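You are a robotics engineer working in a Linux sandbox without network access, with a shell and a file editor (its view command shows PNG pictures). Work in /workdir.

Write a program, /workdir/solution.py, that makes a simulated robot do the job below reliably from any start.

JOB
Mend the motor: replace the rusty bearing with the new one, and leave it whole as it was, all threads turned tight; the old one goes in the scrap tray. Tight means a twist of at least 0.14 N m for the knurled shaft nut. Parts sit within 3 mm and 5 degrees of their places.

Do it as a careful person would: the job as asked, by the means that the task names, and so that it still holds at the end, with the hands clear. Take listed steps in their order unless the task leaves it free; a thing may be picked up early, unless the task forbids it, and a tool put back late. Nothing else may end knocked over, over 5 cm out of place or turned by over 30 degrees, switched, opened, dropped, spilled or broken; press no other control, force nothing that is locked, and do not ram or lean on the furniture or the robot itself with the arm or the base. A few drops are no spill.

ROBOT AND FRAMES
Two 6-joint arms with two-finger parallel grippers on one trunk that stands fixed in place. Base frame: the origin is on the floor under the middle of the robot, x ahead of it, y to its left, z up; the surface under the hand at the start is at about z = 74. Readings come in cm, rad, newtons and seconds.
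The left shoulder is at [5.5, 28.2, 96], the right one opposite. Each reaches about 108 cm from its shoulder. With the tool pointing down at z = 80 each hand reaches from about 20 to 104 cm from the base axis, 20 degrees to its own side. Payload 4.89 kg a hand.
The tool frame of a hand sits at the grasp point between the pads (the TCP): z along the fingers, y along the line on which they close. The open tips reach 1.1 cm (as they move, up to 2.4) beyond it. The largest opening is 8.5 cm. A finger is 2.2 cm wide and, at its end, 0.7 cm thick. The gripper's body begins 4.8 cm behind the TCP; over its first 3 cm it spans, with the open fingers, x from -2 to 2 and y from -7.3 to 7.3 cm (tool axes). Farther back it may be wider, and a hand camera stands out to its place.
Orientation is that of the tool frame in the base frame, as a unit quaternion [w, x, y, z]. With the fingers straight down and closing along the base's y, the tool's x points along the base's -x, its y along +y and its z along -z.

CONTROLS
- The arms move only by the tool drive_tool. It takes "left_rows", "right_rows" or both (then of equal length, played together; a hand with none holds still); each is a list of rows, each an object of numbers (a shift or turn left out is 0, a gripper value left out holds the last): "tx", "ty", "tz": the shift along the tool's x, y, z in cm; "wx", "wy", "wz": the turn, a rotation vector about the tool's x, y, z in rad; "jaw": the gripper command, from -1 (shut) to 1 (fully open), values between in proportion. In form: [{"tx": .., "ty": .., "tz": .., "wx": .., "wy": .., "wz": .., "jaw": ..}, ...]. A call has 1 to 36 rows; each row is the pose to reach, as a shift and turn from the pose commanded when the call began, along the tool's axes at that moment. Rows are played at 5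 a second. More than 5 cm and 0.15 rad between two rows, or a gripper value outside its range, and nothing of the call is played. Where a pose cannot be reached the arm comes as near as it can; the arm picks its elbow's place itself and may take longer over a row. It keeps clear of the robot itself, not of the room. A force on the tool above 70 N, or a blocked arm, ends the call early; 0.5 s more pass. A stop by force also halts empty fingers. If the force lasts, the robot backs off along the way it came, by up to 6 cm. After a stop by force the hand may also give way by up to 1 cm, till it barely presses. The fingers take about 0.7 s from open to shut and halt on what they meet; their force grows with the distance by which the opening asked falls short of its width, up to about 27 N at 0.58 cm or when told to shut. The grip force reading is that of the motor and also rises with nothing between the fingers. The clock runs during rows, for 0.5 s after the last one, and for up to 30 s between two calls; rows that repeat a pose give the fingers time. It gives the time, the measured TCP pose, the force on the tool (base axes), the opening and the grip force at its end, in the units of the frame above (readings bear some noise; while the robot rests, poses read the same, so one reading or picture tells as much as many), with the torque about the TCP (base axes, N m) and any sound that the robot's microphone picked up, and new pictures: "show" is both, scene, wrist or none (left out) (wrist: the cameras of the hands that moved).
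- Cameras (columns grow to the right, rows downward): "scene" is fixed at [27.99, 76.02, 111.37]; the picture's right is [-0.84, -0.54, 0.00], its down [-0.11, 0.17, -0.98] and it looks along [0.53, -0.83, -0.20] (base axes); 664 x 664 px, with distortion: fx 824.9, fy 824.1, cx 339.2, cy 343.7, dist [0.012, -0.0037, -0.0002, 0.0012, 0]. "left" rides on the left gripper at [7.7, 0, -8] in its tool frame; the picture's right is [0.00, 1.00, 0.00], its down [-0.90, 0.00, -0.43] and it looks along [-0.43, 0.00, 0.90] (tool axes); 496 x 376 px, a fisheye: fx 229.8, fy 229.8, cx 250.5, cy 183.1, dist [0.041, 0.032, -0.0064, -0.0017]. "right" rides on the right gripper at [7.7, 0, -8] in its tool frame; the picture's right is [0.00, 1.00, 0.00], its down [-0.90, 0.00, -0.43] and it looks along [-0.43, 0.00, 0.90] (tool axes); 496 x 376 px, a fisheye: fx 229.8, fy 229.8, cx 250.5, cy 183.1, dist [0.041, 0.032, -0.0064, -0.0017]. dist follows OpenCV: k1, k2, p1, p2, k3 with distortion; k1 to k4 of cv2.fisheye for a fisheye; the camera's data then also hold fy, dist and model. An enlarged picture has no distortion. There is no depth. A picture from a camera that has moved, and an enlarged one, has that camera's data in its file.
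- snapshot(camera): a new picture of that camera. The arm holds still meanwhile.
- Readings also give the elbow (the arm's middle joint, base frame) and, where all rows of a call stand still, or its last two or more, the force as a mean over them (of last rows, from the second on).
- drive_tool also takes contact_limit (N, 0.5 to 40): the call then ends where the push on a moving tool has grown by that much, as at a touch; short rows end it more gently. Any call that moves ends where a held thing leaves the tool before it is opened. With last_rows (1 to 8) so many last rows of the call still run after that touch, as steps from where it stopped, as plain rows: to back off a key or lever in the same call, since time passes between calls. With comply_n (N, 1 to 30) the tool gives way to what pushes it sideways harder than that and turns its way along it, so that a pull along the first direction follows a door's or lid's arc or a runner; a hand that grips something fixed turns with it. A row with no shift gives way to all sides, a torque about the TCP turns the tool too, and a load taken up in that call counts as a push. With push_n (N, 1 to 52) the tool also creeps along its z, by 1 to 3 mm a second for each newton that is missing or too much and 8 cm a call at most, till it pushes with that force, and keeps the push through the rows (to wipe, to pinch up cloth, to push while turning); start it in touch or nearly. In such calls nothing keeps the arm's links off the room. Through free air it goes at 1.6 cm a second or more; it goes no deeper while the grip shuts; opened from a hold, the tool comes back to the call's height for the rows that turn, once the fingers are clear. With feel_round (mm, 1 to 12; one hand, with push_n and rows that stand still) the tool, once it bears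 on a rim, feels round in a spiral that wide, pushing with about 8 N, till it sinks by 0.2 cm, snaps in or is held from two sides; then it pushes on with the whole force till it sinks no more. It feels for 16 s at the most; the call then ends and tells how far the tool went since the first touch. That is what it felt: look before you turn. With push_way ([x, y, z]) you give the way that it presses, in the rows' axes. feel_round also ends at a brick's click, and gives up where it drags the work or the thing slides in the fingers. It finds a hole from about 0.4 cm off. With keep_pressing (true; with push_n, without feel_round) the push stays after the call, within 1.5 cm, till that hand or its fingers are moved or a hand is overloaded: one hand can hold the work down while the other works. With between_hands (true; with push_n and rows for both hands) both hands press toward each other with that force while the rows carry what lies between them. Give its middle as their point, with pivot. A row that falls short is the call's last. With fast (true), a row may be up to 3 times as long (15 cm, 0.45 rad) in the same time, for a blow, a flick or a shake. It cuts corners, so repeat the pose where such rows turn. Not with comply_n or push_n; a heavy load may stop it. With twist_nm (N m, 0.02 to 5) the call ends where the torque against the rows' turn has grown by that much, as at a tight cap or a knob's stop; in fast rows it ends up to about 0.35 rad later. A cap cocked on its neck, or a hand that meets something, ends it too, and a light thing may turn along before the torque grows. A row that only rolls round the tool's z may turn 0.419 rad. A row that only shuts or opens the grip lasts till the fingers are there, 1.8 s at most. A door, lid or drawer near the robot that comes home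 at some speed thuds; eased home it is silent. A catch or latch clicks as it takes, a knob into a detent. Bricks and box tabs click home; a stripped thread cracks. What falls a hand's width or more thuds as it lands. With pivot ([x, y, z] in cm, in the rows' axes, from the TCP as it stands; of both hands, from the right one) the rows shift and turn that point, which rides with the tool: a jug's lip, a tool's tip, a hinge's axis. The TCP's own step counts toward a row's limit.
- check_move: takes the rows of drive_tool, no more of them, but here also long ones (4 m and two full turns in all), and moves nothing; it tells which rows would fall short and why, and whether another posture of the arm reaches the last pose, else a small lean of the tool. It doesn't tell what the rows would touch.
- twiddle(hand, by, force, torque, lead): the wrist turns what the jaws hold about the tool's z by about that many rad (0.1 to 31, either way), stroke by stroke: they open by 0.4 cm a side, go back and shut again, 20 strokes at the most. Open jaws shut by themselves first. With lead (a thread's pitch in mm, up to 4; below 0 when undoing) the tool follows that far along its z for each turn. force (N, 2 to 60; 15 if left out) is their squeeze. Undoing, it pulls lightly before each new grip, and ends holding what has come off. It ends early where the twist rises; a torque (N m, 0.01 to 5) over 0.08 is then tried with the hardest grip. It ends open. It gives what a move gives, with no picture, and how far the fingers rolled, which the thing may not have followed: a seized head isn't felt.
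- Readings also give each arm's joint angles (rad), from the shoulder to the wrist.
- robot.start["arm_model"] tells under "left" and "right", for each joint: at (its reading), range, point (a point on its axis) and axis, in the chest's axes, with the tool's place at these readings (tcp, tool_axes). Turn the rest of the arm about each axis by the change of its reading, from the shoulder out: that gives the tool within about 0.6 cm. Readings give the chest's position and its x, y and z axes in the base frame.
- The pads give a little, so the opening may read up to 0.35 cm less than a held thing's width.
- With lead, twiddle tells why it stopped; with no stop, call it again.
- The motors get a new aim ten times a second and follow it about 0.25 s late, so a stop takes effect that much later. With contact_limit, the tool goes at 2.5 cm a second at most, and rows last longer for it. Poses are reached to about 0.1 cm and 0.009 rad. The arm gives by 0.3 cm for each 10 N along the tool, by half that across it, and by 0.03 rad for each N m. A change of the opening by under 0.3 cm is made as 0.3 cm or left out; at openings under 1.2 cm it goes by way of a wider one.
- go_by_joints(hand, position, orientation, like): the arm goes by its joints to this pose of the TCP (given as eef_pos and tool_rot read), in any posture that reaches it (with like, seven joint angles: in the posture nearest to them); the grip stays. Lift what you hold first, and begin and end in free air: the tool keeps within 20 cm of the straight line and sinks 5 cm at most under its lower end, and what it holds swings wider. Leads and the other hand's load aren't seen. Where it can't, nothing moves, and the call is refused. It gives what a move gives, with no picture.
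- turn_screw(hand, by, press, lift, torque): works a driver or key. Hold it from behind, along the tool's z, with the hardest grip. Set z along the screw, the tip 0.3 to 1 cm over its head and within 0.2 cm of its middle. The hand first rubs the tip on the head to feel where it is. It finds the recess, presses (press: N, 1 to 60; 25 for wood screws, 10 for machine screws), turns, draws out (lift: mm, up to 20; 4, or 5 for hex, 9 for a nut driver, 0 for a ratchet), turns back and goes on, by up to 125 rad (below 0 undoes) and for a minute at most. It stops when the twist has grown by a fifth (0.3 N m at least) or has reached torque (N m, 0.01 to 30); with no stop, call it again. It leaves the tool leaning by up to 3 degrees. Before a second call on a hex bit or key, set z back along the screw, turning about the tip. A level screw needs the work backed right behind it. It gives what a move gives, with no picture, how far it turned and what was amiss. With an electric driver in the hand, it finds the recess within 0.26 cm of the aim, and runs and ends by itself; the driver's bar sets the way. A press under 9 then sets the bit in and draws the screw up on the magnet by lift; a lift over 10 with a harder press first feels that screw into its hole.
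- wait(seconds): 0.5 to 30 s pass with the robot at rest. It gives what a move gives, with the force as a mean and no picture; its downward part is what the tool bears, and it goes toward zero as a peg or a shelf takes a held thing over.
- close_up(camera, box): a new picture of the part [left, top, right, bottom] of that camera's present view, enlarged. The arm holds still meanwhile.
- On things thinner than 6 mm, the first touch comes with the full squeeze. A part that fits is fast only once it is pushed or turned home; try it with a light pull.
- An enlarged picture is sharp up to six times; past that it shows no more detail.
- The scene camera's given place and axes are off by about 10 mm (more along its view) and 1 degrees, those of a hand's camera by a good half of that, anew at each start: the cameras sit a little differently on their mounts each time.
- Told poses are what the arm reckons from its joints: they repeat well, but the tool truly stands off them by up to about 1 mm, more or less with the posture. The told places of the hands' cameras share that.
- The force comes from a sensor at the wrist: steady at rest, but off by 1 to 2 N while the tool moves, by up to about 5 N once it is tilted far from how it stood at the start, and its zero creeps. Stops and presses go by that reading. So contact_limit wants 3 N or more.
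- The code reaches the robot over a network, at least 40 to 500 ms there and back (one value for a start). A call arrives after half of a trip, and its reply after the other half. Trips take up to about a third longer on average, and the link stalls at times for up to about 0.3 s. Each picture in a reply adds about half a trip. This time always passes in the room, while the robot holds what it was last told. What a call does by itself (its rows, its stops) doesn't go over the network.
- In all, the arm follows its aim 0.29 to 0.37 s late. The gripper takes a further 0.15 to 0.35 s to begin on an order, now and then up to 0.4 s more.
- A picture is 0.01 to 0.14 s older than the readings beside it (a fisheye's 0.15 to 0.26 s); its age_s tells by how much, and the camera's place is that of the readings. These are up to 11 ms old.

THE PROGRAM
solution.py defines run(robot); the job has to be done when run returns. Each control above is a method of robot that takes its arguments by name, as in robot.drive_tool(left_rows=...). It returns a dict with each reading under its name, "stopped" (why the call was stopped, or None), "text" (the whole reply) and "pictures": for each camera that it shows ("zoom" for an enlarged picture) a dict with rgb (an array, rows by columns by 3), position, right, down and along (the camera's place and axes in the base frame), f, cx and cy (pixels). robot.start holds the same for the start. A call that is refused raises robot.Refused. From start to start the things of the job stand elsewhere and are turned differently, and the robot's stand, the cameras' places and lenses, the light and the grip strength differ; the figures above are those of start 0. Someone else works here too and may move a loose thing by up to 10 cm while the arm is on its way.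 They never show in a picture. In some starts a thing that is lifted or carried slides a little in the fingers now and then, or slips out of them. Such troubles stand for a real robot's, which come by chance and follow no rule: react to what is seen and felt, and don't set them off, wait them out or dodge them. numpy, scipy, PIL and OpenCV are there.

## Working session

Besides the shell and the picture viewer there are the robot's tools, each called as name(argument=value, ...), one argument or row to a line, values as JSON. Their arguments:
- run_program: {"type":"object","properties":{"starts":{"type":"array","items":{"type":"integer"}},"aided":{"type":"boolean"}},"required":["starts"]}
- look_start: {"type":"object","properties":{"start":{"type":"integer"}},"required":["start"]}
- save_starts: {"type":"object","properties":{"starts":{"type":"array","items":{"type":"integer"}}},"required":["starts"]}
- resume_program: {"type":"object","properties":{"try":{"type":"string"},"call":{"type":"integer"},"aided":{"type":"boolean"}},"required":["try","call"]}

Start 0 reads:
clock: 0.0
left_eef_pos: [55.87, 26.73, 104.54]
left_tool_rot: [0.0, 0.0, 1.0, 0.0]
left_ft_force: [0.0, 0.0, 0.0]
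left_torque: [0.0, 0.0, 0.0]
left_gripper_width: 8.52
left_gripper_force: 0.1
left_joint angles: [0.037, 0.058, 0.0, 1.763, 1.82, 1.571, 0.038]
left_elbow: [8.39, 41.2, 138.39]
right_eef_pos: [53.87, -15.59, 107.7]
right_tool_rot: [0.0, 0.0, 1.0, 0.0]
right_ft_force: [0.0, 0.0, 0.0]
right_torque: [0.0, 0.0, 0.0]
right_gripper_width: 8.52
right_gripper_force: 0.0
right_joint angles: [0.257, 0.101, 0.0, 1.632, 1.733, 1.571, 0.257]
right_elbow: [10.02, -40.18, 138.3]
chest position: [-0.02, 0.0, 96.01]
chest axes: [[1.0, 0.0, 0.0], [0.0, 1.0, 0.0], [0.0, 0.0, 1.0]]
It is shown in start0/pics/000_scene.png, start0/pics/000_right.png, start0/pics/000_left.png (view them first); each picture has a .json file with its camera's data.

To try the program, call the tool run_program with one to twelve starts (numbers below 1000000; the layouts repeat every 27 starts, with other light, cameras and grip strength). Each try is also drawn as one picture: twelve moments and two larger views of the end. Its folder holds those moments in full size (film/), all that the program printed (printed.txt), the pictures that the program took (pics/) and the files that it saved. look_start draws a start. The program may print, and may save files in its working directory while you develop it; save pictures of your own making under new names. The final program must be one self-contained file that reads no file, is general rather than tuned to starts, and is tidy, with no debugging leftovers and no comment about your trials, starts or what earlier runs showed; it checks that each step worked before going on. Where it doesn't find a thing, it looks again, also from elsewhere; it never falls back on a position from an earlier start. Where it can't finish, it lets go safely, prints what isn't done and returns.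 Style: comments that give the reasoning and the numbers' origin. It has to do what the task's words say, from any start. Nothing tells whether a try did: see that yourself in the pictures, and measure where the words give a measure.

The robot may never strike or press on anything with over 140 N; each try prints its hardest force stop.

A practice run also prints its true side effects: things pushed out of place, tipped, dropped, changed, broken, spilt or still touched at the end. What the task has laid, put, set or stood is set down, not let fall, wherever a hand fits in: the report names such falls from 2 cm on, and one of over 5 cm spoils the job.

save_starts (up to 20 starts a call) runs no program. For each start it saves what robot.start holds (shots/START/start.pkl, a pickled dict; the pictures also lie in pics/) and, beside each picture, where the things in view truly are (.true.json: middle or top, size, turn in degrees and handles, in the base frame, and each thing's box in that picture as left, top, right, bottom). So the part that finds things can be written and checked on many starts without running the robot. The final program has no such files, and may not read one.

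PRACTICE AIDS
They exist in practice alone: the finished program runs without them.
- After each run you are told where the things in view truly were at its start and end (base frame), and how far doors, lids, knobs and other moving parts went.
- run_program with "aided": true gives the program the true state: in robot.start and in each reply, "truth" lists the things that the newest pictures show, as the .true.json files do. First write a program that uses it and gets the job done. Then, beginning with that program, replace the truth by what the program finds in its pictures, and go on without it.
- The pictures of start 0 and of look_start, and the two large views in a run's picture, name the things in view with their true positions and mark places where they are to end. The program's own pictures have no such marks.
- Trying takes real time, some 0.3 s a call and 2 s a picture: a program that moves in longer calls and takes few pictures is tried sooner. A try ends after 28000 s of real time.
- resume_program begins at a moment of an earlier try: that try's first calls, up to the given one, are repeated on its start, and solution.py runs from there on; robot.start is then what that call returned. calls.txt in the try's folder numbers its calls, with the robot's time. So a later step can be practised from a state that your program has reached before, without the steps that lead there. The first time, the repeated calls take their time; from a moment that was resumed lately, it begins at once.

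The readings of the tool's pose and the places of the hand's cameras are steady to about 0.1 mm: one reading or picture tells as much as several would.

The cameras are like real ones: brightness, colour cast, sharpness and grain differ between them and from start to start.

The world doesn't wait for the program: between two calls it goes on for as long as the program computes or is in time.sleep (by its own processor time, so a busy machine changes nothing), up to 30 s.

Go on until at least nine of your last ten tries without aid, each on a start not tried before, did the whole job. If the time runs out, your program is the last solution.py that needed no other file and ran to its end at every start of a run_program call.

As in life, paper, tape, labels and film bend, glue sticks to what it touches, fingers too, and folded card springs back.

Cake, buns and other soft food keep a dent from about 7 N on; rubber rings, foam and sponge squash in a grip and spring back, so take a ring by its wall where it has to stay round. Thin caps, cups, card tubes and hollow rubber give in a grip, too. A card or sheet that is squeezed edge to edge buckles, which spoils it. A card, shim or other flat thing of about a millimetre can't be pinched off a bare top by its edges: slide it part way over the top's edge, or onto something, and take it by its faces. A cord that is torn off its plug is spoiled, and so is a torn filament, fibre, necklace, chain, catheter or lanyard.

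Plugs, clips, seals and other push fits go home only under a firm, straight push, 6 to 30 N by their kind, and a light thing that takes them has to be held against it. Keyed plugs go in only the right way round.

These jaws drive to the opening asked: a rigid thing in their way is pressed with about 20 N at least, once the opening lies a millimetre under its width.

```bash
cd /workdir; ls -laR . | head -50; cat start0/pics/*.json; nproc; free -g; python3 -c "import cv2, numpy, scipy; print(cv2.__version__, numpy.__version__, scipy.__version__)"
```

```text
.:
total 16
drwxr-xr-x  4 agent agent 4096 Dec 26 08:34 .
drwxr-xr-x 22 root  root  4096 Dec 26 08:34 ..
drwxr-xr-x  2 agent agent 4096 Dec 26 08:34 pics
drwxr-xr-x  3 agent agent 4096 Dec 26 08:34 start0

./pics:
total 8
drwxr-xr-x 2 agent agent 4096 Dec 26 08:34 .
drwxr-xr-x 4 agent agent 4096 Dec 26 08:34 ..

./start0:
total 12
drwxr-xr-x 3 agent agent 4096 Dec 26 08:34 .
drwxr-xr-x 4 agent agent 4096 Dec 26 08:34 ..
drwxr-xr-x 2 agent agent 4096 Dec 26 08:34 pics

./start0/pics:
total 1148
drwxr-xr-x 2 agent agent   4096 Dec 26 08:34 .
drwxr-xr-x 3 agent agent   4096 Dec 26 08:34 ..
-rw-r--r-- 1 agent agent    268 Jan  1  1970 000_left.json
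-rw-r--r-- 1 agent agent 291864 Jan  1  1970 000_left.png
-rw-r--r-- 1 agent agent    268 Jan  1  1970 000_right.json
-rw-r--r-- 1 agent agent 240155 Jan  1  1970 000_right.png
-rw-r--r-- 1 agent agent    272 Jan  1  1970 000_scene.json
-rw-r--r-- 1 agent agent 618181 Jan  1  1970 000_scene.png
{"position": [48.12, 26.74, 112.48], "right": [0.0009, 1.0, 0.0012], "down": [0.9023, -0.0014, 0.4312], "along": [0.4312, 0.0007, -0.9023], "f": 229.8, "cx": 250.5, "cy": 183.1, "fy": 229.8, "dist": [0.041, 0.032, -0.0064, -0.0017], "model": "fisheye", "age_s": 0.234}{"position": [46.16, -15.65, 115.74], "right": [0.0019, 1.0, 0.001], "down": [0.9023, -0.0021, 0.4312], "along": [0.4312, 0.0002, -0.9023], "f": 229.8, "cx": 250.5, "cy": 183.1, "fy": 229.8, "dist": [0.041, 0.032, -0.0064, -0.0017], "model": "fisheye", "age_s": 0.228}{"position": [27.99, 76.02, 111.37], "right": [-0.8432, -0.5377, 0.0], "down": [-0.1065, 0.167, -0.9802], "along": [0.527, -0.8265, -0.198], "f": 824.9, "cx": 339.2, "cy": 343.7, "fy": 824.1, "dist": [0.012, -0.0037, -0.0002, 0.0012, 0], "model": "radial", "age_s": 0.016}2
               total        used        free      shared  buff/cache   available
Mem:               3           0           3           0           0           3
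Swap:              0           0           0
4.12.0 2.3.5 1.16.1
```

View /workdir/start0/pics/000_scene.png

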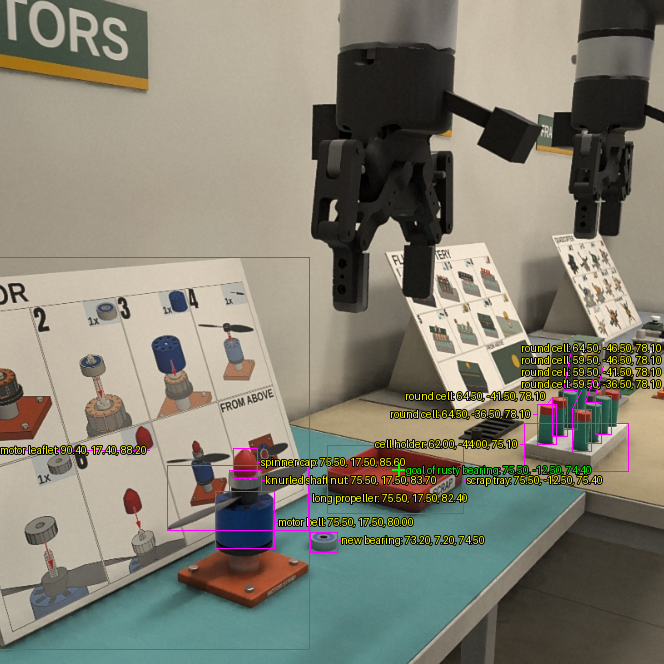

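View /workdir/start0/pics/000_right.png

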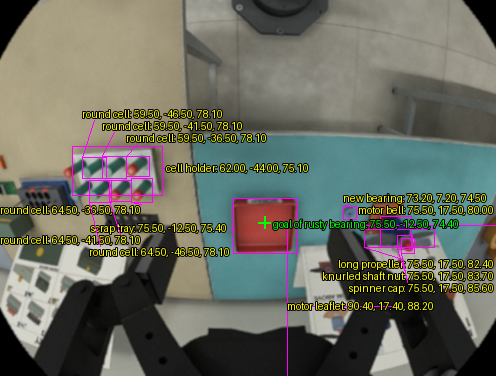

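View /workdir/start0/pics/000_left.png

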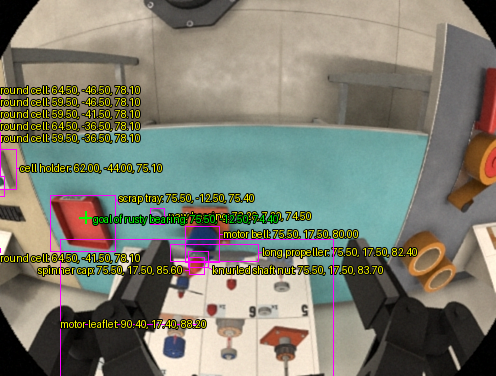

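save_starts(
  starts=[0,1,2,3,4,5,6,7,8,9,10,11,12,13,14,15,16,17,18,19],
)

```text
shots/0: start.pkl, pics/000_scene.true.json, pics/000_right.true.json, pics/000_left.true.json
shots/1: start.pkl, pics/000_scene.true.json, pics/000_right.true.json, pics/000_left.true.json
shots/2: start.pkl, pics/000_scene.true.json, pics/000_right.true.json, pics/000_left.true.json
shots/3: start.pkl, pics/000_scene.true.json, pics/000_right.true.json, pics/000_left.true.json
shots/4: start.pkl, pics/000_scene.true.json, pics/000_right.true.json, pics/000_left.true.json
shots/5: start.pkl, pics/000_scene.true.json, pics/000_right.true.json, pics/000_left.true.json
shots/6: start.pkl, pics/000_scene.true.json, pics/000_right.true.json, pics/000_left.true.json
shots/7: start.pkl, pics/000_scene.true.json, pics/000_right.true.json, pics/000_left.true.json
shots/8: start.pkl, pics/000_scene.true.json, pics/000_right.true.json, pics/000_left.true.json
shots/9: start.pkl, pics/000_scene.true.json, pics/000_right.true.json, pics/000_left.true.json
shots/10: start.pkl, pics/000_scene.true.json, pics/000_right.true.json, pics/000_left.true.json
shots/11: start.pkl, pics/000_scene.true.json, pics/000_right.true.json, pics/000_left.true.json
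shots/12: start.pkl, pics/000_scene.true.json, pics/000_right.true.json, pics/000_left.true.json
shots/13: start.pkl, pics/000_scene.true.json, pics/000_right.true.json, pics/000_left.true.json
shots/14: start.pkl, pics/000_scene.true.json, pics/000_right.true.json, pics/000_left.true.json
shots/15: start.pkl, pics/000_scene.true.json, pics/000_right.true.json, pics/000_left.true.json
shots/16: start.pkl, pics/000_scene.true.json, pics/000_right.true.json, pics/000_left.true.json
shots/17: start.pkl, pics/000_scene.true.json, pics/000_right.true.json, pics/000_left.true.json
shots/18: start.pkl, pics/000_scene.true.json, pics/000_right.true.json, pics/000_left.true.json
shots/19: start.pkl, pics/000_scene.true.json, pics/000_right.true.json, pics/000_left.true.json
```

look_start(
  start=1,
)

```text
clock: 0.0
left_eef_pos: [61.6, 28.7, 111.76]
left_tool_rot: [0.0, 0.0, 1.0, 0.0]
left_ft_force: [0.0, 0.0, 0.0]
left_torque: [0.0, 0.0, 0.0]
left_gripper_width: 8.52
left_gripper_force: 0.0
left_joint angles: [-0.002, 0.152, 0.0, 1.471, 1.623, 1.571, -0.002]
left_elbow: [12.4, 41.3, 138.01]
right_eef_pos: [60.43, -26.71, 111.4]
right_tool_rot: [0.0, 0.0, 1.0, 0.0]
right_ft_force: [0.0, 0.0, 0.0]
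right_torque: [0.0, 0.0, 0.0]
right_gripper_width: 8.52
right_gripper_force: 0.1
right_joint angles: [0.035, 0.138, 0.0, 1.497, 1.634, 1.571, 0.035]
right_elbow: [11.79, -41.09, 138.1]
chest position: [0.0, 0.01, 96.0]
chest axes: [[1.0, 0.0, 0.0], [0.0, 1.0, 0.0], [0.0, 0.0, 1.0]]
pictures: runs/002_start1/pics/000_scene.png, runs/002_start1/pics/000_right.png, runs/002_start1/pics/000_left.png
```

```bash
cd /workdir; ls shots/0 shots/0/pics; python3 -c "
import json
for c in ['scene','left','right']:
    d=json.load(open(f'shots/0/pics/000_{c}.true.json'))
    print(c)
    for x in (d if isinstance(d,list) else d.items()): print('  ',x)
"; python3 -c "
import pickle
d=pickle.load(open('shots/0/start.pkl','rb'))
for k,v in d.items():
    if k=='pictures':
        for c,p in v.items(): print(c,{kk:(vv.shape if hasattr(vv,'shape') and kk=='rgb' else vv) for kk,vv in p.items()})
    else: print(k,repr(v)[:3000])
"
```

```text
shots/0:
pics
start.pkl

shots/0/pics:
000_left.json
000_left.png
000_left.true.json
000_right.json
000_right.png
000_right.true.json
000_scene.json
000_scene.png
000_scene.true.json
scene
   ('time_s', 0.0)
   ('things', [{'name': 'new bearing', 'centre': [73.2, 7.2, 74.5], 'size': [2.8, 2.8, 1.0], 'yaw': -152.0, 'tilt': 0, 'foot_top_z': [74.0, 75.0], 'box': [310, 532, 337, 552]}, {'name': 'motor bell', 'centre': [75.5, 17.5, 80.0], 'size': [5.5, 5.5, 3.6], 'yaw': -90.0, 'tilt': 0, 'foot_top_z': [78.2, 81.8], 'box': [215, 491, 274, 548]}, {'name': 'long propeller', 'centre': [75.5, 17.5, 82.4], 'size': [20.0, 2.6, 1.2], 'yaw': -90.0, 'tilt': 0, 'foot_top_z': [81.8, 83.0], 'box': [167, 465, 308, 530]}, {'name': 'knurled shaft nut', 'centre': [75.5, 17.5, 83.7], 'size': [3.0, 3.0, 1.4], 'yaw': -90.0, 'tilt': 0, 'foot_top_z': [83.0, 84.4], 'box': [229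, 470, 261, 491]}, {'name': 'spinner cap', 'centre': [75.5, 17.5, 85.6], 'size': [2.2, 2.2, 2.3], 'yaw': -90.0, 'tilt': 0, 'foot_top_z': [84.5, 86.8], 'box': [233, 448, 257, 478]}, {'name': 'mend scrap', 'top': [75.5, -12.5, 74.4], 'size': [12.4, 12.4], 'yaw': -90.0}, {'name': 'round cell', 'centre': [59.5, -36.5, 78.1], 'size': [2.1, 2.1, 7.0], 'yaw': 90.0, 'tilt': 0, 'foot_top_z': [74.6, 81.6], 'box': [572, 409, 591, 451]}, {'name': 'round cell', 'centre': [64.5, -36.5, 78.1], 'size': [2.1, 2.1, 7.0], 'yaw': 90.0, 'tilt': 0, 'foot_top_z': [74.6, 81.6], 'box': [537, 404, 556, 444]}, {'name': 'scrap tray', 'centre': [75.5, -12.5, 75.4], 'size': [13.0, 13.0, 2.8], 'yaw': -90.0, 'tilt': 0, 'foot_top_z': [74.0, 76.8], 'box': [327, 445, 463, 513]}, {'name': 'round cell', 'centre': [59.5, -41.5, 78.1], 'size': [2.1, 2.1, 7.0], 'yaw': 90.0, 'tilt': 180, 'foot_top_z': [74.6, 81.6], 'box': [585, 402, 601, 443]}, {'name': 'motor leaflet', 'centre': [90.4, 17.4, 88.2], 'size': [42.0, 15.5, 28.3], 'yaw': -90.0, 'tilt': 0, 'foot_top_z': [74.0, 102.3], 'box': [-7, 257, 309, 649]}, {'name': 'round cell', 'centre': [64.5, -41.5, 78.1], 'size': [2.1, 2.1, 7.0], 'yaw': 90.0, 'tilt': 0, 'foot_top_z': [74.6, 81.6], 'box': [552, 397, 567, 436]}, {'name': 'round cell', 'centre': [59.5, -46.5, 78.1], 'size': [2.1, 2.1, 7.0], 'yaw': 90.0, 'tilt': 180, 'foot_top_z': [74.6, 81.6], 'box': [595, 395, 611, 434]}, {'name': 'cell holder', 'centre': [62.0, -44.0, 75.1], 'size': [19.4, 9.4, 2.2], 'yaw': -90.0, 'tilt': 0, 'foot_top_z': [74.0, 76.2], 'box': [524, 423, 628, 471]}, {'name': 'round cell', 'centre': [64.5, -46.5, 78.1], 'size': [2.1, 2.1, 7.0], 'yaw': 90.0, 'tilt': 180, 'foot_top_z': [74.6, 81.6], 'box': [563, 390, 577, 429]}])
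left
   ('time_s', 0.0)
   ('things', [{'name': 'new bearing', 'centre': [73.2, 7.2, 74.5], 'size': [2.8, 2.8, 1.0], 'yaw': -152.0, 'tilt': 0, 'foot_top_z': [74.0, 75.0], 'box': [150, 208, 164, 224]}, {'name': 'motor bell', 'centre': [75.5, 17.5, 80.0], 'size': [5.5, 5.5, 3.6], 'yaw': -90.0, 'tilt': 0, 'foot_top_z': [78.2, 81.8], 'box': [185, 226, 219, 262]}, {'name': 'long propeller', 'centre': [75.5, 17.5, 82.4], 'size': [20.0, 2.6, 1.2], 'yaw': -90.0, 'tilt': 0, 'foot_top_z': [81.8, 83.0], 'box': [170, 244, 258, 261]}, {'name': 'knurled shaft nut', 'centre': [75.5, 17.5, 83.7], 'size': [3.0, 3.0, 1.4], 'yaw': -90.0, 'tilt': 0, 'foot_top_z': [83.0, 84.4], 'box': [188, 251, 208, 267]}, {'name': 'spinner cap', 'centre': [75.5, 17.5, 85.6], 'size': [2.2, 2.2, 2.3], 'yaw': -90.0, 'tilt': 0, 'foot_top_z': [84.5, 86.8], 'box': [189, 257, 204, 274]}, {'name': 'mend scrap', 'top': [75.5, -12.5, 74.4], 'size': [12.4, 12.4], 'yaw': -90.0}, {'name': 'round cell', 'centre': [59.5, -36.5, 78.1], 'size': [2.1, 2.1, 7.0], 'yaw': 90.0, 'tilt': 0, 'foot_top_z': [74.6, 81.6], 'box': [-25, 158, -2, 175]}, {'name': 'round cell', 'centre': [64.5, -36.5, 78.1], 'size': [2.1, 2.1, 7.0], 'yaw': 90.0, 'tilt': 0, 'foot_top_z': [74.6, 81.6], 'box': [-18, 176, 4, 196]}, {'name': 'scrap tray', 'centre': [75.5, -12.5, 75.4], 'size': [13.0, 13.0, 2.8], 'yaw': -90.0, 'tilt': 0, 'foot_top_z': [74.0, 76.8], 'box': [50, 195, 115, 251]}, {'name': 'round cell', 'centre': [59.5, -41.5, 78.1], 'size': [2.1, 2.1, 7.0], 'yaw': 90.0, 'tilt': 180, 'foot_top_z': [74.6, 81.6], 'box': [-33, 159, -14, 175]}, {'name': 'motor leaflet', 'centre': [90.4, 17.4, 88.2], 'size': [42.0, 15.5, 28.3], 'yaw': -90.0, 'tilt': 0, 'foot_top_z': [74.0, 102.3], 'box': [60, 239, 333, 404]}, {'name': 'round cell', 'centre': [64.5, -41.5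, 78.1], 'size': [2.1, 2.1, 7.0], 'yaw': 90.0, 'tilt': 0, 'foot_top_z': [74.6, 81.6], 'box': [-26, 177, -6, 195]}, {'name': 'round cell', 'centre': [59.5, -46.5, 78.1], 'size': [2.1, 2.1, 7.0], 'yaw': 90.0, 'tilt': 180, 'foot_top_z': [74.6, 81.6], 'box': [-33, 160, -22, 168]}, {'name': 'cell holder', 'centre': [62.0, -44.0, 75.1], 'size': [19.4, 9.4, 2.2], 'yaw': -90.0, 'tilt': 0, 'foot_top_z': [74.0, 76.2], 'box': [-33, 149, 16, 189]}, {'name': 'round cell', 'centre': [64.5, -46.5, 78.1], 'size': [2.1, 2.1, 7.0], 'yaw': 90.0, 'tilt': 180, 'foot_top_z': [74.6, 81.6], 'box': [-33, 177, -15, 195]}])
right
   ('time_s', 0.0)
   ('things', [{'name': 'new bearing', 'centre': [73.2, 7.2, 74.5], 'size': [2.8, 2.8, 1.0], 'yaw': -152.0, 'tilt': 0, 'foot_top_z': [74.0, 75.0], 'box': [343, 206, 356, 219]}, {'name': 'motor bell', 'centre': [75.5, 17.5, 80.0], 'size': [5.5, 5.5, 3.6], 'yaw': -90.0, 'tilt': 0, 'foot_top_z': [78.2, 81.8], 'box': [380, 216, 411, 247]}, {'name': 'long propeller', 'centre': [75.5, 17.5, 82.4], 'size': [20.0, 2.6, 1.2], 'yaw': -90.0, 'tilt': 0, 'foot_top_z': [81.8, 83.0], 'box': [364, 229, 434, 247]}, {'name': 'knurled shaft nut', 'centre': [75.5, 17.5, 83.7], 'size': [3.0, 3.0, 1.4], 'yaw': -90.0, 'tilt': 0, 'foot_top_z': [83.0, 84.4], 'box': [397, 235, 412, 249]}, {'name': 'spinner cap', 'centre': [75.5, 17.5, 85.6], 'size': [2.2, 2.2, 2.3], 'yaw': -90.0, 'tilt': 0, 'foot_top_z': [84.5, 86.8], 'box': [401, 238, 414, 253]}, {'name': 'mend scrap', 'top': [75.5, -12.5, 74.4], 'size': [12.4, 12.4], 'yaw': -90.0}, {'name': 'round cell', 'centre': [59.5, -36.5, 78.1], 'size': [2.1, 2.1, 7.0], 'yaw': 90.0, 'tilt': 0, 'foot_top_z': [74.6, 81.6], 'box': [126, 156, 149, 176]}, {'name': 'round cell', 'centre': [64.5, -36.5, 78.1], 'size': [2.1, 2.1, 7.0], 'yaw': 90.0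, 'tilt': 0, 'foot_top_z': [74.6, 81.6], 'box': [131, 178, 152, 202]}, {'name': 'scrap tray', 'centre': [75.5, -12.5, 75.4], 'size': [13.0, 13.0, 2.8], 'yaw': -90.0, 'tilt': 0, 'foot_top_z': [74.0, 76.8], 'box': [233, 198, 297, 253]}, {'name': 'round cell', 'centre': [59.5, -41.5, 78.1], 'size': [2.1, 2.1, 7.0], 'yaw': 90.0, 'tilt': 180, 'foot_top_z': [74.6, 81.6], 'box': [102, 156, 126, 178]}, {'name': 'motor leaflet', 'centre': [90.4, 17.4, 88.2], 'size': [42.0, 15.5, 28.3], 'yaw': -90.0, 'tilt': 0, 'foot_top_z': [74.0, 102.3], 'box': [287, 225, 499, 384]}, {'name': 'round cell', 'centre': [64.5, -41.5, 78.1], 'size': [2.1, 2.1, 7.0], 'yaw': 90.0, 'tilt': 0, 'foot_top_z': [74.6, 81.6], 'box': [109, 180, 131, 201]}, {'name': 'round cell', 'centre': [59.5, -46.5, 78.1], 'size': [2.1, 2.1, 7.0], 'yaw': 90.0, 'tilt': 180, 'foot_top_z': [74.6, 81.6], 'box': [82, 157, 106, 178]}, {'name': 'cell holder', 'centre': [62.0, -44.0, 75.1], 'size': [19.4, 9.4, 2.2], 'yaw': -90.0, 'tilt': 0, 'foot_top_z': [74.0, 76.2], 'box': [72, 146, 162, 195]}, {'name': 'round cell', 'centre': [64.5, -46.5, 78.1], 'size': [2.1, 2.1, 7.0], 'yaw': 90.0, 'tilt': 180, 'foot_top_z': [74.6, 81.6], 'box': [89, 180, 111, 202]}])
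stopped None
text 'clock: 0.0\nleft_eef_pos: [55.87, 26.73, 104.54]\nleft_tool_rot: [0.0, 0.0, 1.0, 0.0]\nleft_ft_force: [0.0, 0.0, 0.0]\nleft_torque: [0.0, 0.0, 0.0]\nleft_gripper_width: 8.52\nleft_gripper_force: 0.1\nleft_joint angles: [0.037, 0.058, 0.0, 1.763, 1.82, 1.571, 0.038]\nleft_elbow: [8.39, 41.2, 138.39]\nright_eef_pos: [53.87, -15.59, 107.7]\nright_tool_rot: [0.0, 0.0, 1.0, 0.0]\nright_ft_force: [0.0, 0.0, 0.0]\nright_torque: [0.0, 0.0, 0.0]\nright_gripper_width: 8.52\nright_gripper_force: 0.0\nright_joint angles: [0.257, 0.101, 0.0, 1.632, 1.733, 1.571, 0.257]\nright_elbow: [10.02, -40.18, 138.3]\nchest position: [-0.02, 0.0, 96.01]\nchest axes: [[1.0, 0.0, 0.0], [0.0, 1.0, 0.0], [0.0, 0.0, 1.0]]'
clock 0.0
left_eef_pos [55.87, 26.73, 104.54]
left_tool_rot [0.0, 0.0, 1.0, 0.0]
left_ft_force [0.0, 0.0, 0.0]
left_torque [0.0, 0.0, 0.0]
left_gripper_width 8.52
left_gripper_force 0.1
left_joint angles [0.037, 0.058, 0.0, 1.763, 1.82, 1.571, 0.038]
left_elbow [8.39, 41.2, 138.39]
right_eef_pos [53.87, -15.59, 107.7]
right_tool_rot [0.0, 0.0, 1.0, 0.0]
right_ft_force [0.0, 0.0, 0.0]
right_torque [0.0, 0.0, 0.0]
right_gripper_width 8.52
right_gripper_force 0.0
right_joint angles [0.257, 0.101, 0.0, 1.632, 1.733, 1.571, 0.257]
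right_elbow [10.02, -40.18, 138.3]
chest position [-0.02, 0.0, 96.01]
chest axes [[1.0, 0.0, 0.0], [0.0, 1.0, 0.0], [0.0, 0.0, 1.0]]
scene {'position': array([ 27.99,  76.02, 111.37]), 'right': array([-0.8432, -0.5377,  0.    ]), 'down': array([-0.1065,  0.167 , -0.9802]), 'along': array([ 0.527 , -0.8265, -0.198 ]), 'f': 824.9, 'cx': 339.2, 'cy': 343.7, 'fy': 824.1, 'dist': array([ 0.012 , -0.0037, -0.0002,  0.0012,  0.    ]), 'model': 'radial', 'age_s': 0.016, 'rgb': (664, 664, 3)}
right {'position': array([ 46.16, -15.65, 115.74]), 'right': array([0.0019, 1.    , 0.001 ]), 'down': array([ 0.9023, -0.0021,  0.4312]), 'along': array([ 4.312e-01,  2.000e-04, -9.023e-01]), 'f': 229.8, 'cx': 250.5, 'cy': 183.1, 'fy': 229.8, 'dist': array([ 0.041 ,  0.032 , -0.0064, -0.0017]), 'model': 'fisheye', 'age_s': 0.228, 'rgb': (376, 496, 3)}
left {'position': array([ 48.12,  26.74, 112.48]), 'right': array([9.0e-04, 1.0e+00, 1.2e-03]), 'down': array([ 0.9023, -0.0014,  0.4312]), 'along': array([ 4.312e-01,  7.000e-04, -9.023e-01]), 'f': 229.8, 'cx': 250.5, 'cy': 183.1, 'fy': 229.8, 'dist': array([ 0.041 ,  0.032 , -0.0064, -0.0017]), 'model': 'fisheye', 'age_s': 0.234, 'rgb': (376, 496, 3)}
arm_model {'left': {'at': [0.03752, 0.05707, 0.0, 1.76331, 1.82055, 1.57062, 0.0377], 'range': [[-2.96706, 2.96706], [-1.65806, 1.95477], [0.0, 0.0], [0.03491, 2.86234], [-1.15192, 4.76475], [-2.96706, 2.96706], [-3.05433, 3.05433]], 'point': [[6.0, 42.0, 0.0], [5.48, 28.21, 0.0], [5.48, 28.21, 0.0], [8.39, 41.21, 42.43], [46.35, 39.79, 32.75], [45.88, 27.1, 32.75], [55.87, 26.72, 22.75]], 'axis': [[0.0, 0.0, -1.0], [0.0374, 0.9993, 0.0], [0.0, 0.0, 0.0], [0.0374, 0.9993, 0.0], [-0.0374, -0.9993, 0.0], [0.9993, -0.0374, 0.0002], [-0.0002, 0.0003, 1.0]], 'slides': [False, False, False, False, False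, False, False], 'tcp': [55.87, 26.72, 8.55], 'tool_axes': [[-1.0, -0.0003, -0.0002], [-0.0003, 1.0, -0.0003], [0.0002, -0.0003, -1.0]]}, 'right': {'at': [0.25656, 0.10175, 0.0, 1.63206, 1.73381, 1.57115, 0.25726], 'range': [[-2.96706, 2.96706], [-1.65806, 1.95477], [0.0, 0.0], [0.03491, 2.86234], [-1.15192, 4.76475], [-2.96706, 2.96706], [-3.05433, 3.05433]], 'point': [[6.0, -42.0, 0.0], [2.5, -28.65, 0.0], [2.5, -28.65, 0.0], [10.0, -40.23, 42.28], [47.41, -30.41, 35.92], [44.19, -18.13, 35.92], [53.87, -15.6, 25.92]], 'axis': [[0.0, 0.0, 1.0], [-0.2537, 0.9673, 0.0], [0.0, 0.0, 0.0], [-0.2537, 0.9673, 0.0], [0.2537, -0.9673, 0.0], [-0.9673, -0.2537, 0.0], [0.0, -0.0003, -1.0]], 'slides': [False, False, False, False, False, False, False], 'tcp': [53.87, -15.6, 11.71], 'tool_axes': [[-1.0, 0.0007, 0.0], [0.0007, 1.0, -0.0003], [0.0, -0.0003, -1.0]]}}
```

View /workdir/runs/002_start1/pics/000_scene.png

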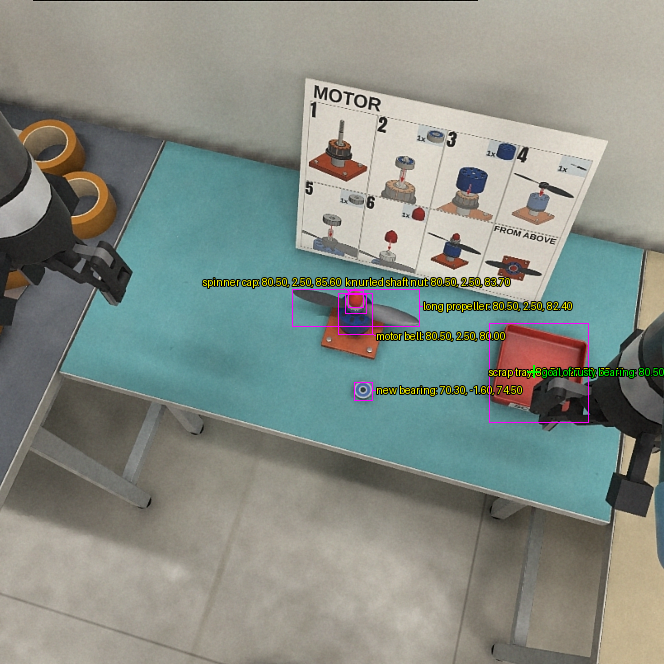

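save_starts(
  starts=[20,21,22,23,24,25,26,27,28,29,30,31,32,33,34,35,36,37,38,39],
)

```text
shots/20: start.pkl, pics/000_scene.true.json, pics/000_right.true.json, pics/000_left.true.json
shots/21: start.pkl, pics/000_scene.true.json, pics/000_right.true.json, pics/000_left.true.json
shots/22: start.pkl, pics/000_scene.true.json, pics/000_right.true.json, pics/000_left.true.json
shots/23: start.pkl, pics/000_scene.true.json, pics/000_right.true.json, pics/000_left.true.json
shots/24: start.pkl, pics/000_scene.true.json, pics/000_right.true.json, pics/000_left.true.json
shots/25: start.pkl, pics/000_scene.true.json, pics/000_right.true.json, pics/000_left.true.json
shots/26: start.pkl, pics/000_scene.true.json, pics/000_right.true.json, pics/000_left.true.json
shots/27: start.pkl, pics/000_scene.true.json, pics/000_right.true.json, pics/000_left.true.json
shots/28: start.pkl, pics/000_scene.true.json, pics/000_right.true.json, pics/000_left.true.json
shots/29: start.pkl, pics/000_scene.true.json, pics/000_right.true.json, pics/000_left.true.json
shots/30: start.pkl, pics/000_scene.true.json, pics/000_right.true.json, pics/000_left.true.json
shots/31: start.pkl, pics/000_scene.true.json, pics/000_right.true.json, pics/000_left.true.json
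shots/32: start.pkl, pics/000_scene.true.json, pics/000_right.true.json, pics/000_left.true.json
shots/33: start.pkl, pics/000_scene.true.json, pics/000_right.true.json, pics/000_left.true.json
shots/34: start.pkl, pics/000_scene.true.json, pics/000_right.true.json, pics/000_left.true.json
shots/35: start.pkl, pics/000_scene.true.json, pics/000_right.true.json, pics/000_left.true.json
shots/36: start.pkl, pics/000_scene.true.json, pics/000_right.true.json, pics/000_left.true.json
shots/37: start.pkl, pics/000_scene.true.json, pics/000_right.true.json, pics/000_left.true.json
shots/38: start.pkl, pics/000_scene.true.json, pics/000_right.true.json, pics/000_left.true.json
shots/39: start.pkl, pics/000_scene.true.json, pics/000_right.true.json, pics/000_left.true.json
```

```bash
cd /workdir; mkdir -p dev; cat > dev/survey.py <<'E'
import json,pickle,glob,numpy as np
names=set()
for s in range(40):
    d=pickle.load(open(f'shots/{s}/start.pkl','rb'))
    th={}
    for c in ['scene','left','right']:
        for t in json.load(open(f'shots/{s}/pics/000_{c}.true.json'))['things']:
            th.setdefault(t['name'],[t,[]])[1].append(c[0])
    names|=set(th)
    print(s,'L',d['left_eef_pos'],'R',d['right_eef_pos'],'cam',d['pictures']['scene']['position'],d['pictures']['scene']['f'],d['pictures']['scene']['rgb'].shape,d['pictures']['left']['rgb'].shape,d['pictures']['left']['f'],d['pictures']['left'].get('model'), d['chest position'])
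    for n,(t,cs) in th.items():
        if any(k in n for k in ['bearing','bell','propel','nut','spinner','scrap tray','motor leaf']):
            print('     ',n,t.get('centre'),t['size'],t['yaw'],''.join(cs))
print(names)
E
python3 dev/survey.py > dev/survey.txt; grep -E '^[0-9]' dev/survey.txt; tail -1 dev/survey.txt
```

```text
0 L [55.87, 26.73, 104.54] R [53.87, -15.59, 107.7] cam [ 27.99  76.02 111.37] 824.9 (664, 664, 3) (376, 496, 3) 229.8 fisheye [-0.02, 0.0, 96.01]
1 L [61.6, 28.7, 111.76] R [60.43, -26.71, 111.4] cam [ 37.19  -7.45 174.34] 663.0 (664, 664, 3) (376, 496, 3) 229.8 fisheye [0.0, 0.01, 96.0]
2 L [53.29, 28.0, 106.87] R [63.91, -21.54, 104.92] cam [ 33.43  90.84 169.17] 914.1 (664, 664, 3) (376, 496, 3) 229.8 fisheye [-0.0, -0.0, 96.0]
3 L [63.71, 31.93, 104.46] R [46.96, -6.83, 115.04] cam [ 58.07 -54.2  142.38] 808.3 (664, 664, 3) (376, 496, 3) 229.8 fisheye [-0.01, -0.0, 96.0]
4 L [62.79, 38.27, 108.56] R [60.48, -25.19, 110.55] cam [ 24.25 -33.58 145.61] 760.5 (664, 664, 3) (376, 496, 3) 229.8 fisheye [-0.02, 0.01, 95.99]
5 L [50.41, 32.43, 114.73] R [54.64, -12.24, 112.26] cam [ 43.02  64.73 148.16] 914.1 (664, 664, 3) (376, 496, 3) 229.8 fisheye [-0.0, 0.0, 96.0]
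6 L [52.56, 19.43, 113.71] R [52.03, -20.9, 113.82] cam [ 20.75 -78.26 162.2 ] 914.1 (664, 664, 3) (376, 496, 3) 229.8 fisheye [-0.01, 0.02, 95.99]
7 L [56.29, 24.17, 115.01] R [52.47, -19.65, 109.85] cam [ 51.94 -65.57 132.31] 753.4 (664, 664, 3) (376, 496, 3) 229.8 fisheye [-0.0, -0.01, 96.01]
8 L [63.22, 33.11, 112.21] R [53.95, -15.19, 109.35] cam [ 21.68  91.34 153.34] 914.1 (664, 664, 3) (376, 496, 3) 229.8 fisheye [0.01, 0.0, 96.0]
9 L [63.11, 39.33, 113.9] R [54.3, -13.88, 112.82] cam [ 62.73 -62.37 135.46] 788.0 (664, 664, 3) (376, 496, 3) 229.8 fisheye [-0.0, -0.01, 96.02]
10 L [51.29, 22.57, 106.48] R [63.25, -18.34, 107.01] cam [ 57.21 -60.7  143.16] 770.4 (664, 664, 3) (376, 496, 3) 229.8 fisheye [0.01, -0.0, 96.0]
11 L [52.34, 20.04, 113.8] R [55.3, -31.34, 113.41] cam [ 18.6  -40.91 153.93] 854.4 (664, 664, 3) (376, 496, 3) 229.8 fisheye [0.02, 0.0, 96.0]
12 L [61.96, 34.04, 109.24] R [60.55, -25.62, 113.17] cam [ 28.66 -91.59 152.44] 914.1 (664, 664, 3) (376, 496, 3) 229.8 fisheye [-0.02, -0.02, 96.0]
13 L [51.1, 23.08, 114.93] R [49.82, -25.66, 107.37] cam [ 50.18  61.8  142.08] 914.1 (664, 664, 3) (376, 496, 3) 229.8 fisheye [0.01, 0.01, 95.99]
14 L [48.19, 28.72, 114.46] R [59.95, -17.73, 108.58] cam [ 56.09 -50.96 150.61] 905.0 (664, 664, 3) (376, 496, 3) 229.8 fisheye [0.02, -0.02, 96.0]
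15 L [61.92, 38.0, 106.64] R [53.06, -18.04, 113.18] cam [ 58.55 -39.   161.91] 914.1 (664, 664, 3) (376, 496, 3) 229.8 fisheye [-0.01, 0.01, 96.0]
16 L [62.59, 31.96, 111.89] R [55.1, -10.15, 104.62] cam [ 47.89  76.57 141.48] 777.7 (664, 664, 3) (376, 496, 3) 229.8 fisheye [0.0, 0.01, 96.02]
17 L [69.59, 33.45, 104.72] R [55.3, -28.08, 107.08] cam [ 19.68  45.75 153.67] 858.7 (664, 664, 3) (376, 496, 3) 229.8 fisheye [0.0, -0.01, 96.0]
18 L [67.31, 36.45, 109.33] R [54.46, -13.16, 108.41] cam [ 40.75 -66.91 169.24] 914.1 (664, 664, 3) (376, 496, 3) 229.8 fisheye [-0.0, -0.0, 96.0]
19 L [54.11, 14.68, 109.92] R [61.18, -25.51, 105.1] cam [ 53.6   43.1  162.61] 914.1 (664, 664, 3) (376, 496, 3) 229.8 fisheye [-0.02, 0.0, 96.0]
20 L [51.56, 22.07, 114.13] R [53.15, -28.56, 110.26] cam [ 42.12 -55.63 149.99] 914.1 (664, 664, 3) (376, 496, 3) 229.8 fisheye [0.0, 0.01, 96.01]
21 L [67.11, 25.28, 105.42] R [53.53, -16.61, 104.62] cam [ 43.38   8.19 171.05] 914.1 (664, 664, 3) (376, 496, 3) 229.8 fisheye [0.0, -0.0, 96.02]
22 L [62.11, 35.94, 108.58] R [54.36, -13.67, 112.2] cam [ 15.4  -69.37 151.61] 914.1 (664, 664, 3) (376, 496, 3) 229.8 fisheye [0.01, 0.01, 95.99]
23 L [53.49, 35.16, 113.13] R [60.3, -13.26, 105.85] cam [ 50.59  70.94 144.49] 914.1 (664, 664, 3) (376, 496, 3) 229.8 fisheye [0.0, 0.01, 96.01]
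24 L [61.27, 26.55, 109.7] R [65.19, -21.67, 107.4] cam [ 49.84  62.93 142.98] 914.1 (664, 664, 3) (376, 496, 3) 229.8 fisheye [-0.01, 0.02, 95.99]
25 L [54.07, 30.06, 105.18] R [53.98, -15.03, 110.14] cam [ 48.88  47.89 159.69] 772.6 (664, 664, 3) (376, 496, 3) 229.8 fisheye [-0.0, -0.0, 96.0]
26 L [57.9, 23.3, 106.52] R [62.03, -30.58, 105.22] cam [ 17.79  97.3  141.02] 914.1 (664, 664, 3) (376, 496, 3) 229.8 fisheye [0.0, 0.01, 95.98]
27 L [58.35, 27.48, 112.2] R [53.66, -16.01, 106.34] cam [ 36.45  -5.53 169.27] 855.0 (664, 664, 3) (376, 496, 3) 229.8 fisheye [0.0, 0.02, 95.99]
28 L [59.99, 22.1, 104.61] R [55.62, -24.16, 104.88] cam [ 3.1380e+01 -1.3000e-01  2.0691e+02] 914.1 (664, 664, 3) (376, 496, 3) 229.8 fisheye [-0.0, -0.01, 96.01]
29 L [69.26, 32.81, 106.07] R [54.81, -11.6, 113.82] cam [ 27.28 -68.69 167.59] 914.1 (664, 664, 3) (376, 496, 3) 229.8 fisheye [-0.0, 0.01, 96.0]
30 L [48.44, 35.36, 111.17] R [55.41, -8.26, 109.92] cam [ 39.06 -69.37 172.76] 914.1 (664, 664, 3) (376, 496, 3) 229.8 fisheye [-0.01, 0.01, 95.99]
31 L [61.13, 24.35, 108.72] R [64.97, -24.34, 106.67] cam [ 41.81  64.01 139.1 ] 674.5 (664, 664, 3) (376, 496, 3) 229.8 fisheye [-0.01, 0.01, 96.0]
32 L [53.1, 36.96, 111.57] R [54.06, -14.57, 106.9] cam [ 37.54  73.43 185.97] 914.1 (664, 664, 3) (376, 496, 3) 229.8 fisheye [0.01, 0.0, 95.99]
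33 L [58.87, 31.57, 112.75] R [63.43, -17.22, 108.0] cam [ 49.06  64.72 144.47] 914.1 (664, 664, 3) (376, 496, 3) 229.8 fisheye [-0.0, -0.01, 95.99]
34 L [53.97, 28.69, 104.4] R [52.09, -20.76, 114.2] cam [ 40.37 -60.21 135.64] 786.8 (664, 664, 3) (376, 496, 3) 229.8 fisheye [0.01, -0.01, 96.02]
35 L [55.94, 21.34, 107.66] R [51.3, -22.57, 112.7] cam [ 42.23 -53.53 145.62] 863.9 (664, 664, 3) (376, 496, 3) 229.8 fisheye [0.0, -0.0, 96.02]
36 L [59.59, 37.41, 107.22] R [53.49, -16.97, 115.3] cam [ 42.75 -51.73 141.88] 833.2 (664, 664, 3) (376, 496, 3) 229.8 fisheye [-0.0, -0.01, 96.0]
37 L [66.14, 25.01, 106.81] R [55.19, -21.78, 113.65] cam [ 44.29 -59.33 138.98] 818.5 (664, 664, 3) (376, 496, 3) 229.8 fisheye [0.01, -0.0, 95.99]
38 L [60.93, 19.57, 104.45] R [50.68, -23.95, 108.07] cam [ 38.49  68.9  137.35] 672.7 (664, 664, 3) (376, 496, 3) 229.8 fisheye [-0.01, 0.0, 96.01]
39 L [67.45, 33.46, 107.49] R [57.19, -20.33, 104.48] cam [ 44.36 -63.58 138.04] 847.7 (664, 664, 3) (376, 496, 3) 229.8 fisheye [-0.0, -0.01, 96.01]
{'spinner cap', 'long propeller', 'round cell', 'scrap tray', 'motor leaflet', 'knurled shaft nut', 'red tape gun', 'spare tape roll', 'link frame', 'mend scrap', 'new bearing', 'cell holder', 'motor bell'}
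```

```bash
cd /workdir; cat > dev/survey2.py <<'E'
import json,pickle,glob,numpy as np,cv2
for s in range(40):
    th={}
    for c in ['scene','left','right']:
        for t in json.load(open(f'shots/{s}/pics/000_{c}.true.json'))['things']:
            th.setdefault(t['name'],t)
    def f(n):
        t=th.get(n)
        return f"{t['centre']} {t['yaw']:.0f}" if t else None
    print(s,'bell',f('motor bell'),'| prop',th['long propeller']['yaw'],th['long propeller']['size'],'| cap',th['spinner cap']['foot_top_z'],'| new',f('new bearing'),'| tray',f('scrap tray'),'| leaf',f('motor leaflet'))
ims=[]
for s in range(27):
    d=pickle.load(open(f'shots/{s}/start.pkl','rb'))
    im=cv2.resize(d['pictures']['scene']['rgb'][:,:,::-1],(400,400),interpolation=cv2.INTER_AREA)
    cv2.putText(im,str(s),(5,25),0,0.9,(0,255,255),2)
    ims.append(im)
ims.append(ims[0]*0)
cv2.imwrite('dev/m1.png',np.vstack([np.hstack(ims[i*4:i*4+4]) for i in range(3)]))
cv2.imwrite('dev/m2.png',np.vstack([np.hstack(ims[i*4:i*4+4]) for i in range(3,7)]))
E
python3 dev/survey2.py
```

```text
0 bell [75.5, 17.5, 80.0] -90 | prop -90.0 [20.0, 2.6, 1.2] | cap [84.5, 86.8] | new [73.2, 7.2, 74.5] -152 | tray [75.5, -12.5, 75.4] -90 | leaf [90.4, 17.4, 88.2] -90
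1 bell [80.5, 2.5, 80.0] -90 | prop -90.0 [20.0, 2.6, 1.2] | cap [84.5, 86.8] | new [70.3, -1.6, 74.5] -51 | tray [80.5, -27.5, 75.4] -90 | leaf None
2 bell [80.5, 17.5, 80.0] -90 | prop -90.0 [20.0, 2.6, 1.2] | cap [84.5, 86.8] | new [69.8, -4.8, 74.5] 16 | tray [82.8, -1.5, 75.4] -19 | leaf None
3 bell [85.5, 22.5, 80.0] -90 | prop -90.0 [20.0, 2.6, 1.2] | cap [84.5, 86.8] | new [77.0, 9.3, 74.5] 160 | tray None | leaf None
4 bell [85.5, 7.5, 80.0] -90 | prop -90.0 [20.0, 2.6, 1.2] | cap [84.5, 86.8] | new [81.5, 19.4, 74.5] -77 | tray [74.7, -13.4, 75.4] 159 | leaf None
5 bell [85.5, 22.5, 80.0] -90 | prop -90.0 [20.0, 2.6, 1.2] | cap [84.5, 86.8] | new [90.0, 9.2, 74.5] -20 | tray None | leaf None
6 bell [80.5, 7.5, 80.0] -90 | prop -90.0 [20.0, 2.6, 1.2] | cap [84.5, 86.8] | new [71.7, 7.3, 74.5] -154 | tray [72.4, -16.0, 75.4] -142 | leaf None
7 bell [75.5, 7.5, 80.0] -90 | prop -90.0 [20.0, 2.6, 1.2] | cap [84.5, 86.8] | new [67.1, 14.4, 74.5] -168 | tray [65.5, -14.2, 75.4] -33 | leaf None
8 bell [80.5, 12.5, 80.0] -90 | prop -90.0 [20.0, 2.6, 1.2] | cap [84.5, 86.8] | new [82.9, 2.9, 74.5] 73 | tray [80.5, -17.5, 75.4] -90 | leaf None
9 bell [90.5, 17.5, 80.0] -90 | prop -90.0 [20.0, 2.6, 1.2] | cap [84.5, 86.8] | new [77.5, 6.6, 74.5] 63 | tray None | leaf None
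10 bell [80.5, 12.5, 80.0] -90 | prop -90.0 [20.0, 2.6, 1.2] | cap [84.5, 86.8] | new [76.5, 3.2, 74.5] -2 | tray [80.5, -17.5, 75.4] -90 | leaf None
11 bell [80.5, 7.5, 80.0] -90 | prop -90.0 [20.0, 2.6, 1.2] | cap [84.5, 86.8] | new [68.0, -12.3, 74.5] -164 | tray None | leaf None
12 bell [85.5, 7.5, 80.0] -90 | prop -90.0 [20.0, 2.6, 1.2] | cap [84.5, 86.8] | new [80.2, 19.9, 74.5] 141 | tray None | leaf None
13 bell [85.5, 7.5, 80.0] -90 | prop -90.0 [20.0, 2.6, 1.2] | cap [84.5, 86.8] | new [78.6, -22.7, 74.5] 118 | tray None | leaf None
14 bell [80.5, 17.5, 80.0] -90 | prop -90.0 [20.0, 2.6, 1.2] | cap [84.5, 86.8] | new [67.5, -4.1, 74.5] 143 | tray [70.8, 7.9, 75.4] -162 | leaf None
15 bell [90.5, 17.5, 80.0] -90 | prop -90.0 [20.0, 2.6, 1.2] | cap [84.5, 86.8] | new [85.5, 6.9, 74.5] -27 | tray None | leaf None
16 bell [85.5, 22.5, 80.0] -90 | prop -90.0 [20.0, 2.6, 1.2] | cap [84.5, 86.8] | new [81.0, 8.3, 74.5] 82 | tray [85.5, -7.5, 75.4] -90 | leaf None
17 bell [80.5, 7.5, 80.0] -90 | prop -90.0 [20.0, 2.6, 1.2] | cap [84.5, 86.8] | new [65.7, -4.6, 74.5] 113 | tray [80.5, -22.5, 75.4] -90 | leaf [98.0, 8.3, 88.2] -84
18 bell [85.5, 22.5, 80.0] -90 | prop -90.0 [20.0, 2.6, 1.2] | cap [84.5, 86.8] | new [79.2, 12.5, 74.5] -96 | tray None | leaf None
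19 bell [80.5, 2.5, 80.0] -90 | prop -90.0 [20.0, 2.6, 1.2] | cap [84.5, 86.8] | new [77.3, -12.8, 74.5] -14 | tray [80.5, -27.5, 75.4] -90 | leaf None
20 bell [85.5, 2.5, 80.0] -90 | prop -90.0 [20.0, 2.6, 1.2] | cap [84.5, 86.8] | new [81.1, -23.8, 74.5] -72 | tray None | leaf None
21 bell [80.5, 7.5, 80.0] -90 | prop -90.0 [20.0, 2.6, 1.2] | cap [84.5, 86.8] | new [70.1, 7.9, 74.5] -167 | tray [80.2, -11.8, 75.4] 154 | leaf [100.8, 7.9, 88.2] -90
22 bell [90.5, 17.5, 80.0] -90 | prop -90.0 [20.0, 2.6, 1.2] | cap [84.5, 86.8] | new [76.8, 6.5, 74.5] -135 | tray [78.1, -6.9, 75.4] 83 | leaf None
23 bell [85.5, 22.5, 80.0] -90 | prop -90.0 [20.0, 2.6, 1.2] | cap [84.5, 86.8] | new [83.7, 12.9, 74.5] -38 | tray [75.3, -0.5, 75.4] 53 | leaf None
24 bell [80.5, 12.5, 80.0] -90 | prop -90.0 [20.0, 2.6, 1.2] | cap [84.5, 86.8] | new [85.7, -2.8, 74.5] -35 | tray [73.5, -9.8, 75.4] -114 | leaf None
25 bell [80.5, 17.5, 80.0] -90 | prop -90.0 [20.0, 2.6, 1.2] | cap [84.5, 86.8] | new [73.8, 6.0, 74.5] 41 | tray [80.5, -12.5, 75.4] -90 | leaf None
26 bell [75.5, 2.5, 80.0] -90 | prop -90.0 [20.0, 2.6, 1.2] | cap [84.5, 86.8] | new [63.0, -3.3, 74.5] 103 | tray [75.5, -27.5, 75.4] -90 | leaf [89.4, 8.9, 88.2] -86
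27 bell [75.5, 17.5, 80.0] -90 | prop -90.0 [20.0, 2.6, 1.2] | cap [84.5, 86.8] | new [73.2, 7.2, 74.5] -152 | tray [75.5, -12.5, 75.4] -90 | leaf [90.4, 17.4, 88.2] -90
28 bell [80.5, 2.5, 80.0] -90 | prop -90.0 [20.0, 2.6, 1.2] | cap [84.5, 86.8] | new [70.3, -1.6, 74.5] -51 | tray [80.5, -27.5, 75.4] -90 | leaf None
29 bell [80.5, 17.5, 80.0] -90 | prop -90.0 [20.0, 2.6, 1.2] | cap [84.5, 86.8] | new [69.8, -4.8, 74.5] 16 | tray None | leaf [100.9, 17.5, 88.2] -90
30 bell [85.5, 22.5, 80.0] -90 | prop -90.0 [20.0, 2.6, 1.2] | cap [84.5, 86.8] | new [77.0, 9.4, 74.5] 160 | tray None | leaf None
31 bell [85.5, 7.5, 80.0] -90 | prop -90.0 [20.0, 2.6, 1.2] | cap [84.5, 86.8] | new [81.5, 19.4, 74.5] -77 | tray [74.7, -13.4, 75.4] 159 | leaf None
32 bell [85.5, 22.5, 80.0] -90 | prop -90.0 [20.0, 2.6, 1.2] | cap [84.5, 86.8] | new [90.0, 9.2, 74.5] -20 | tray None | leaf None
33 bell [80.5, 7.5, 80.0] -90 | prop -90.0 [20.0, 2.6, 1.2] | cap [84.5, 86.8] | new [71.7, 7.3, 74.5] -154 | tray [72.4, -16.0, 75.4] -142 | leaf [97.8, -4.5, 88.2] -90
34 bell [75.5, 7.5, 80.0] -90 | prop -90.0 [20.0, 2.6, 1.2] | cap [84.5, 86.8] | new [67.1, 14.4, 74.5] -168 | tray [65.5, -14.2, 75.4] -33 | leaf None
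35 bell [80.5, 12.5, 80.0] -90 | prop -90.0 [20.0, 2.6, 1.2] | cap [84.5, 86.8] | new [82.9, 2.9, 74.5] 73 | tray None | leaf None
36 bell [90.5, 17.5, 80.0] -90 | prop -90.0 [20.0, 2.6, 1.2] | cap [84.5, 86.8] | new [77.5, 6.6, 74.5] 63 | tray None | leaf None
37 bell [80.5, 12.5, 80.0] -90 | prop -90.0 [20.0, 2.6, 1.2] | cap [84.5, 86.8] | new [76.5, 3.2, 74.5] -2 | tray None | leaf [97.9, 13.0, 88.2] -84
38 bell [80.5, 7.5, 80.0] -90 | prop -90.0 [20.0, 2.6, 1.2] | cap [84.5, 86.8] | new [68.0, -12.3, 74.5] -164 | tray [80.5, -22.5, 75.4] -90 | leaf [97.2, 14.8, 88.2] -95
39 bell [85.5, 7.5, 80.0] -90 | prop -90.0 [20.0, 2.6, 1.2] | cap [84.5, 86.8] | new [80.2, 19.9, 74.5] 141 | tray [85.5, -22.5, 75.4] -90 | leaf None
```

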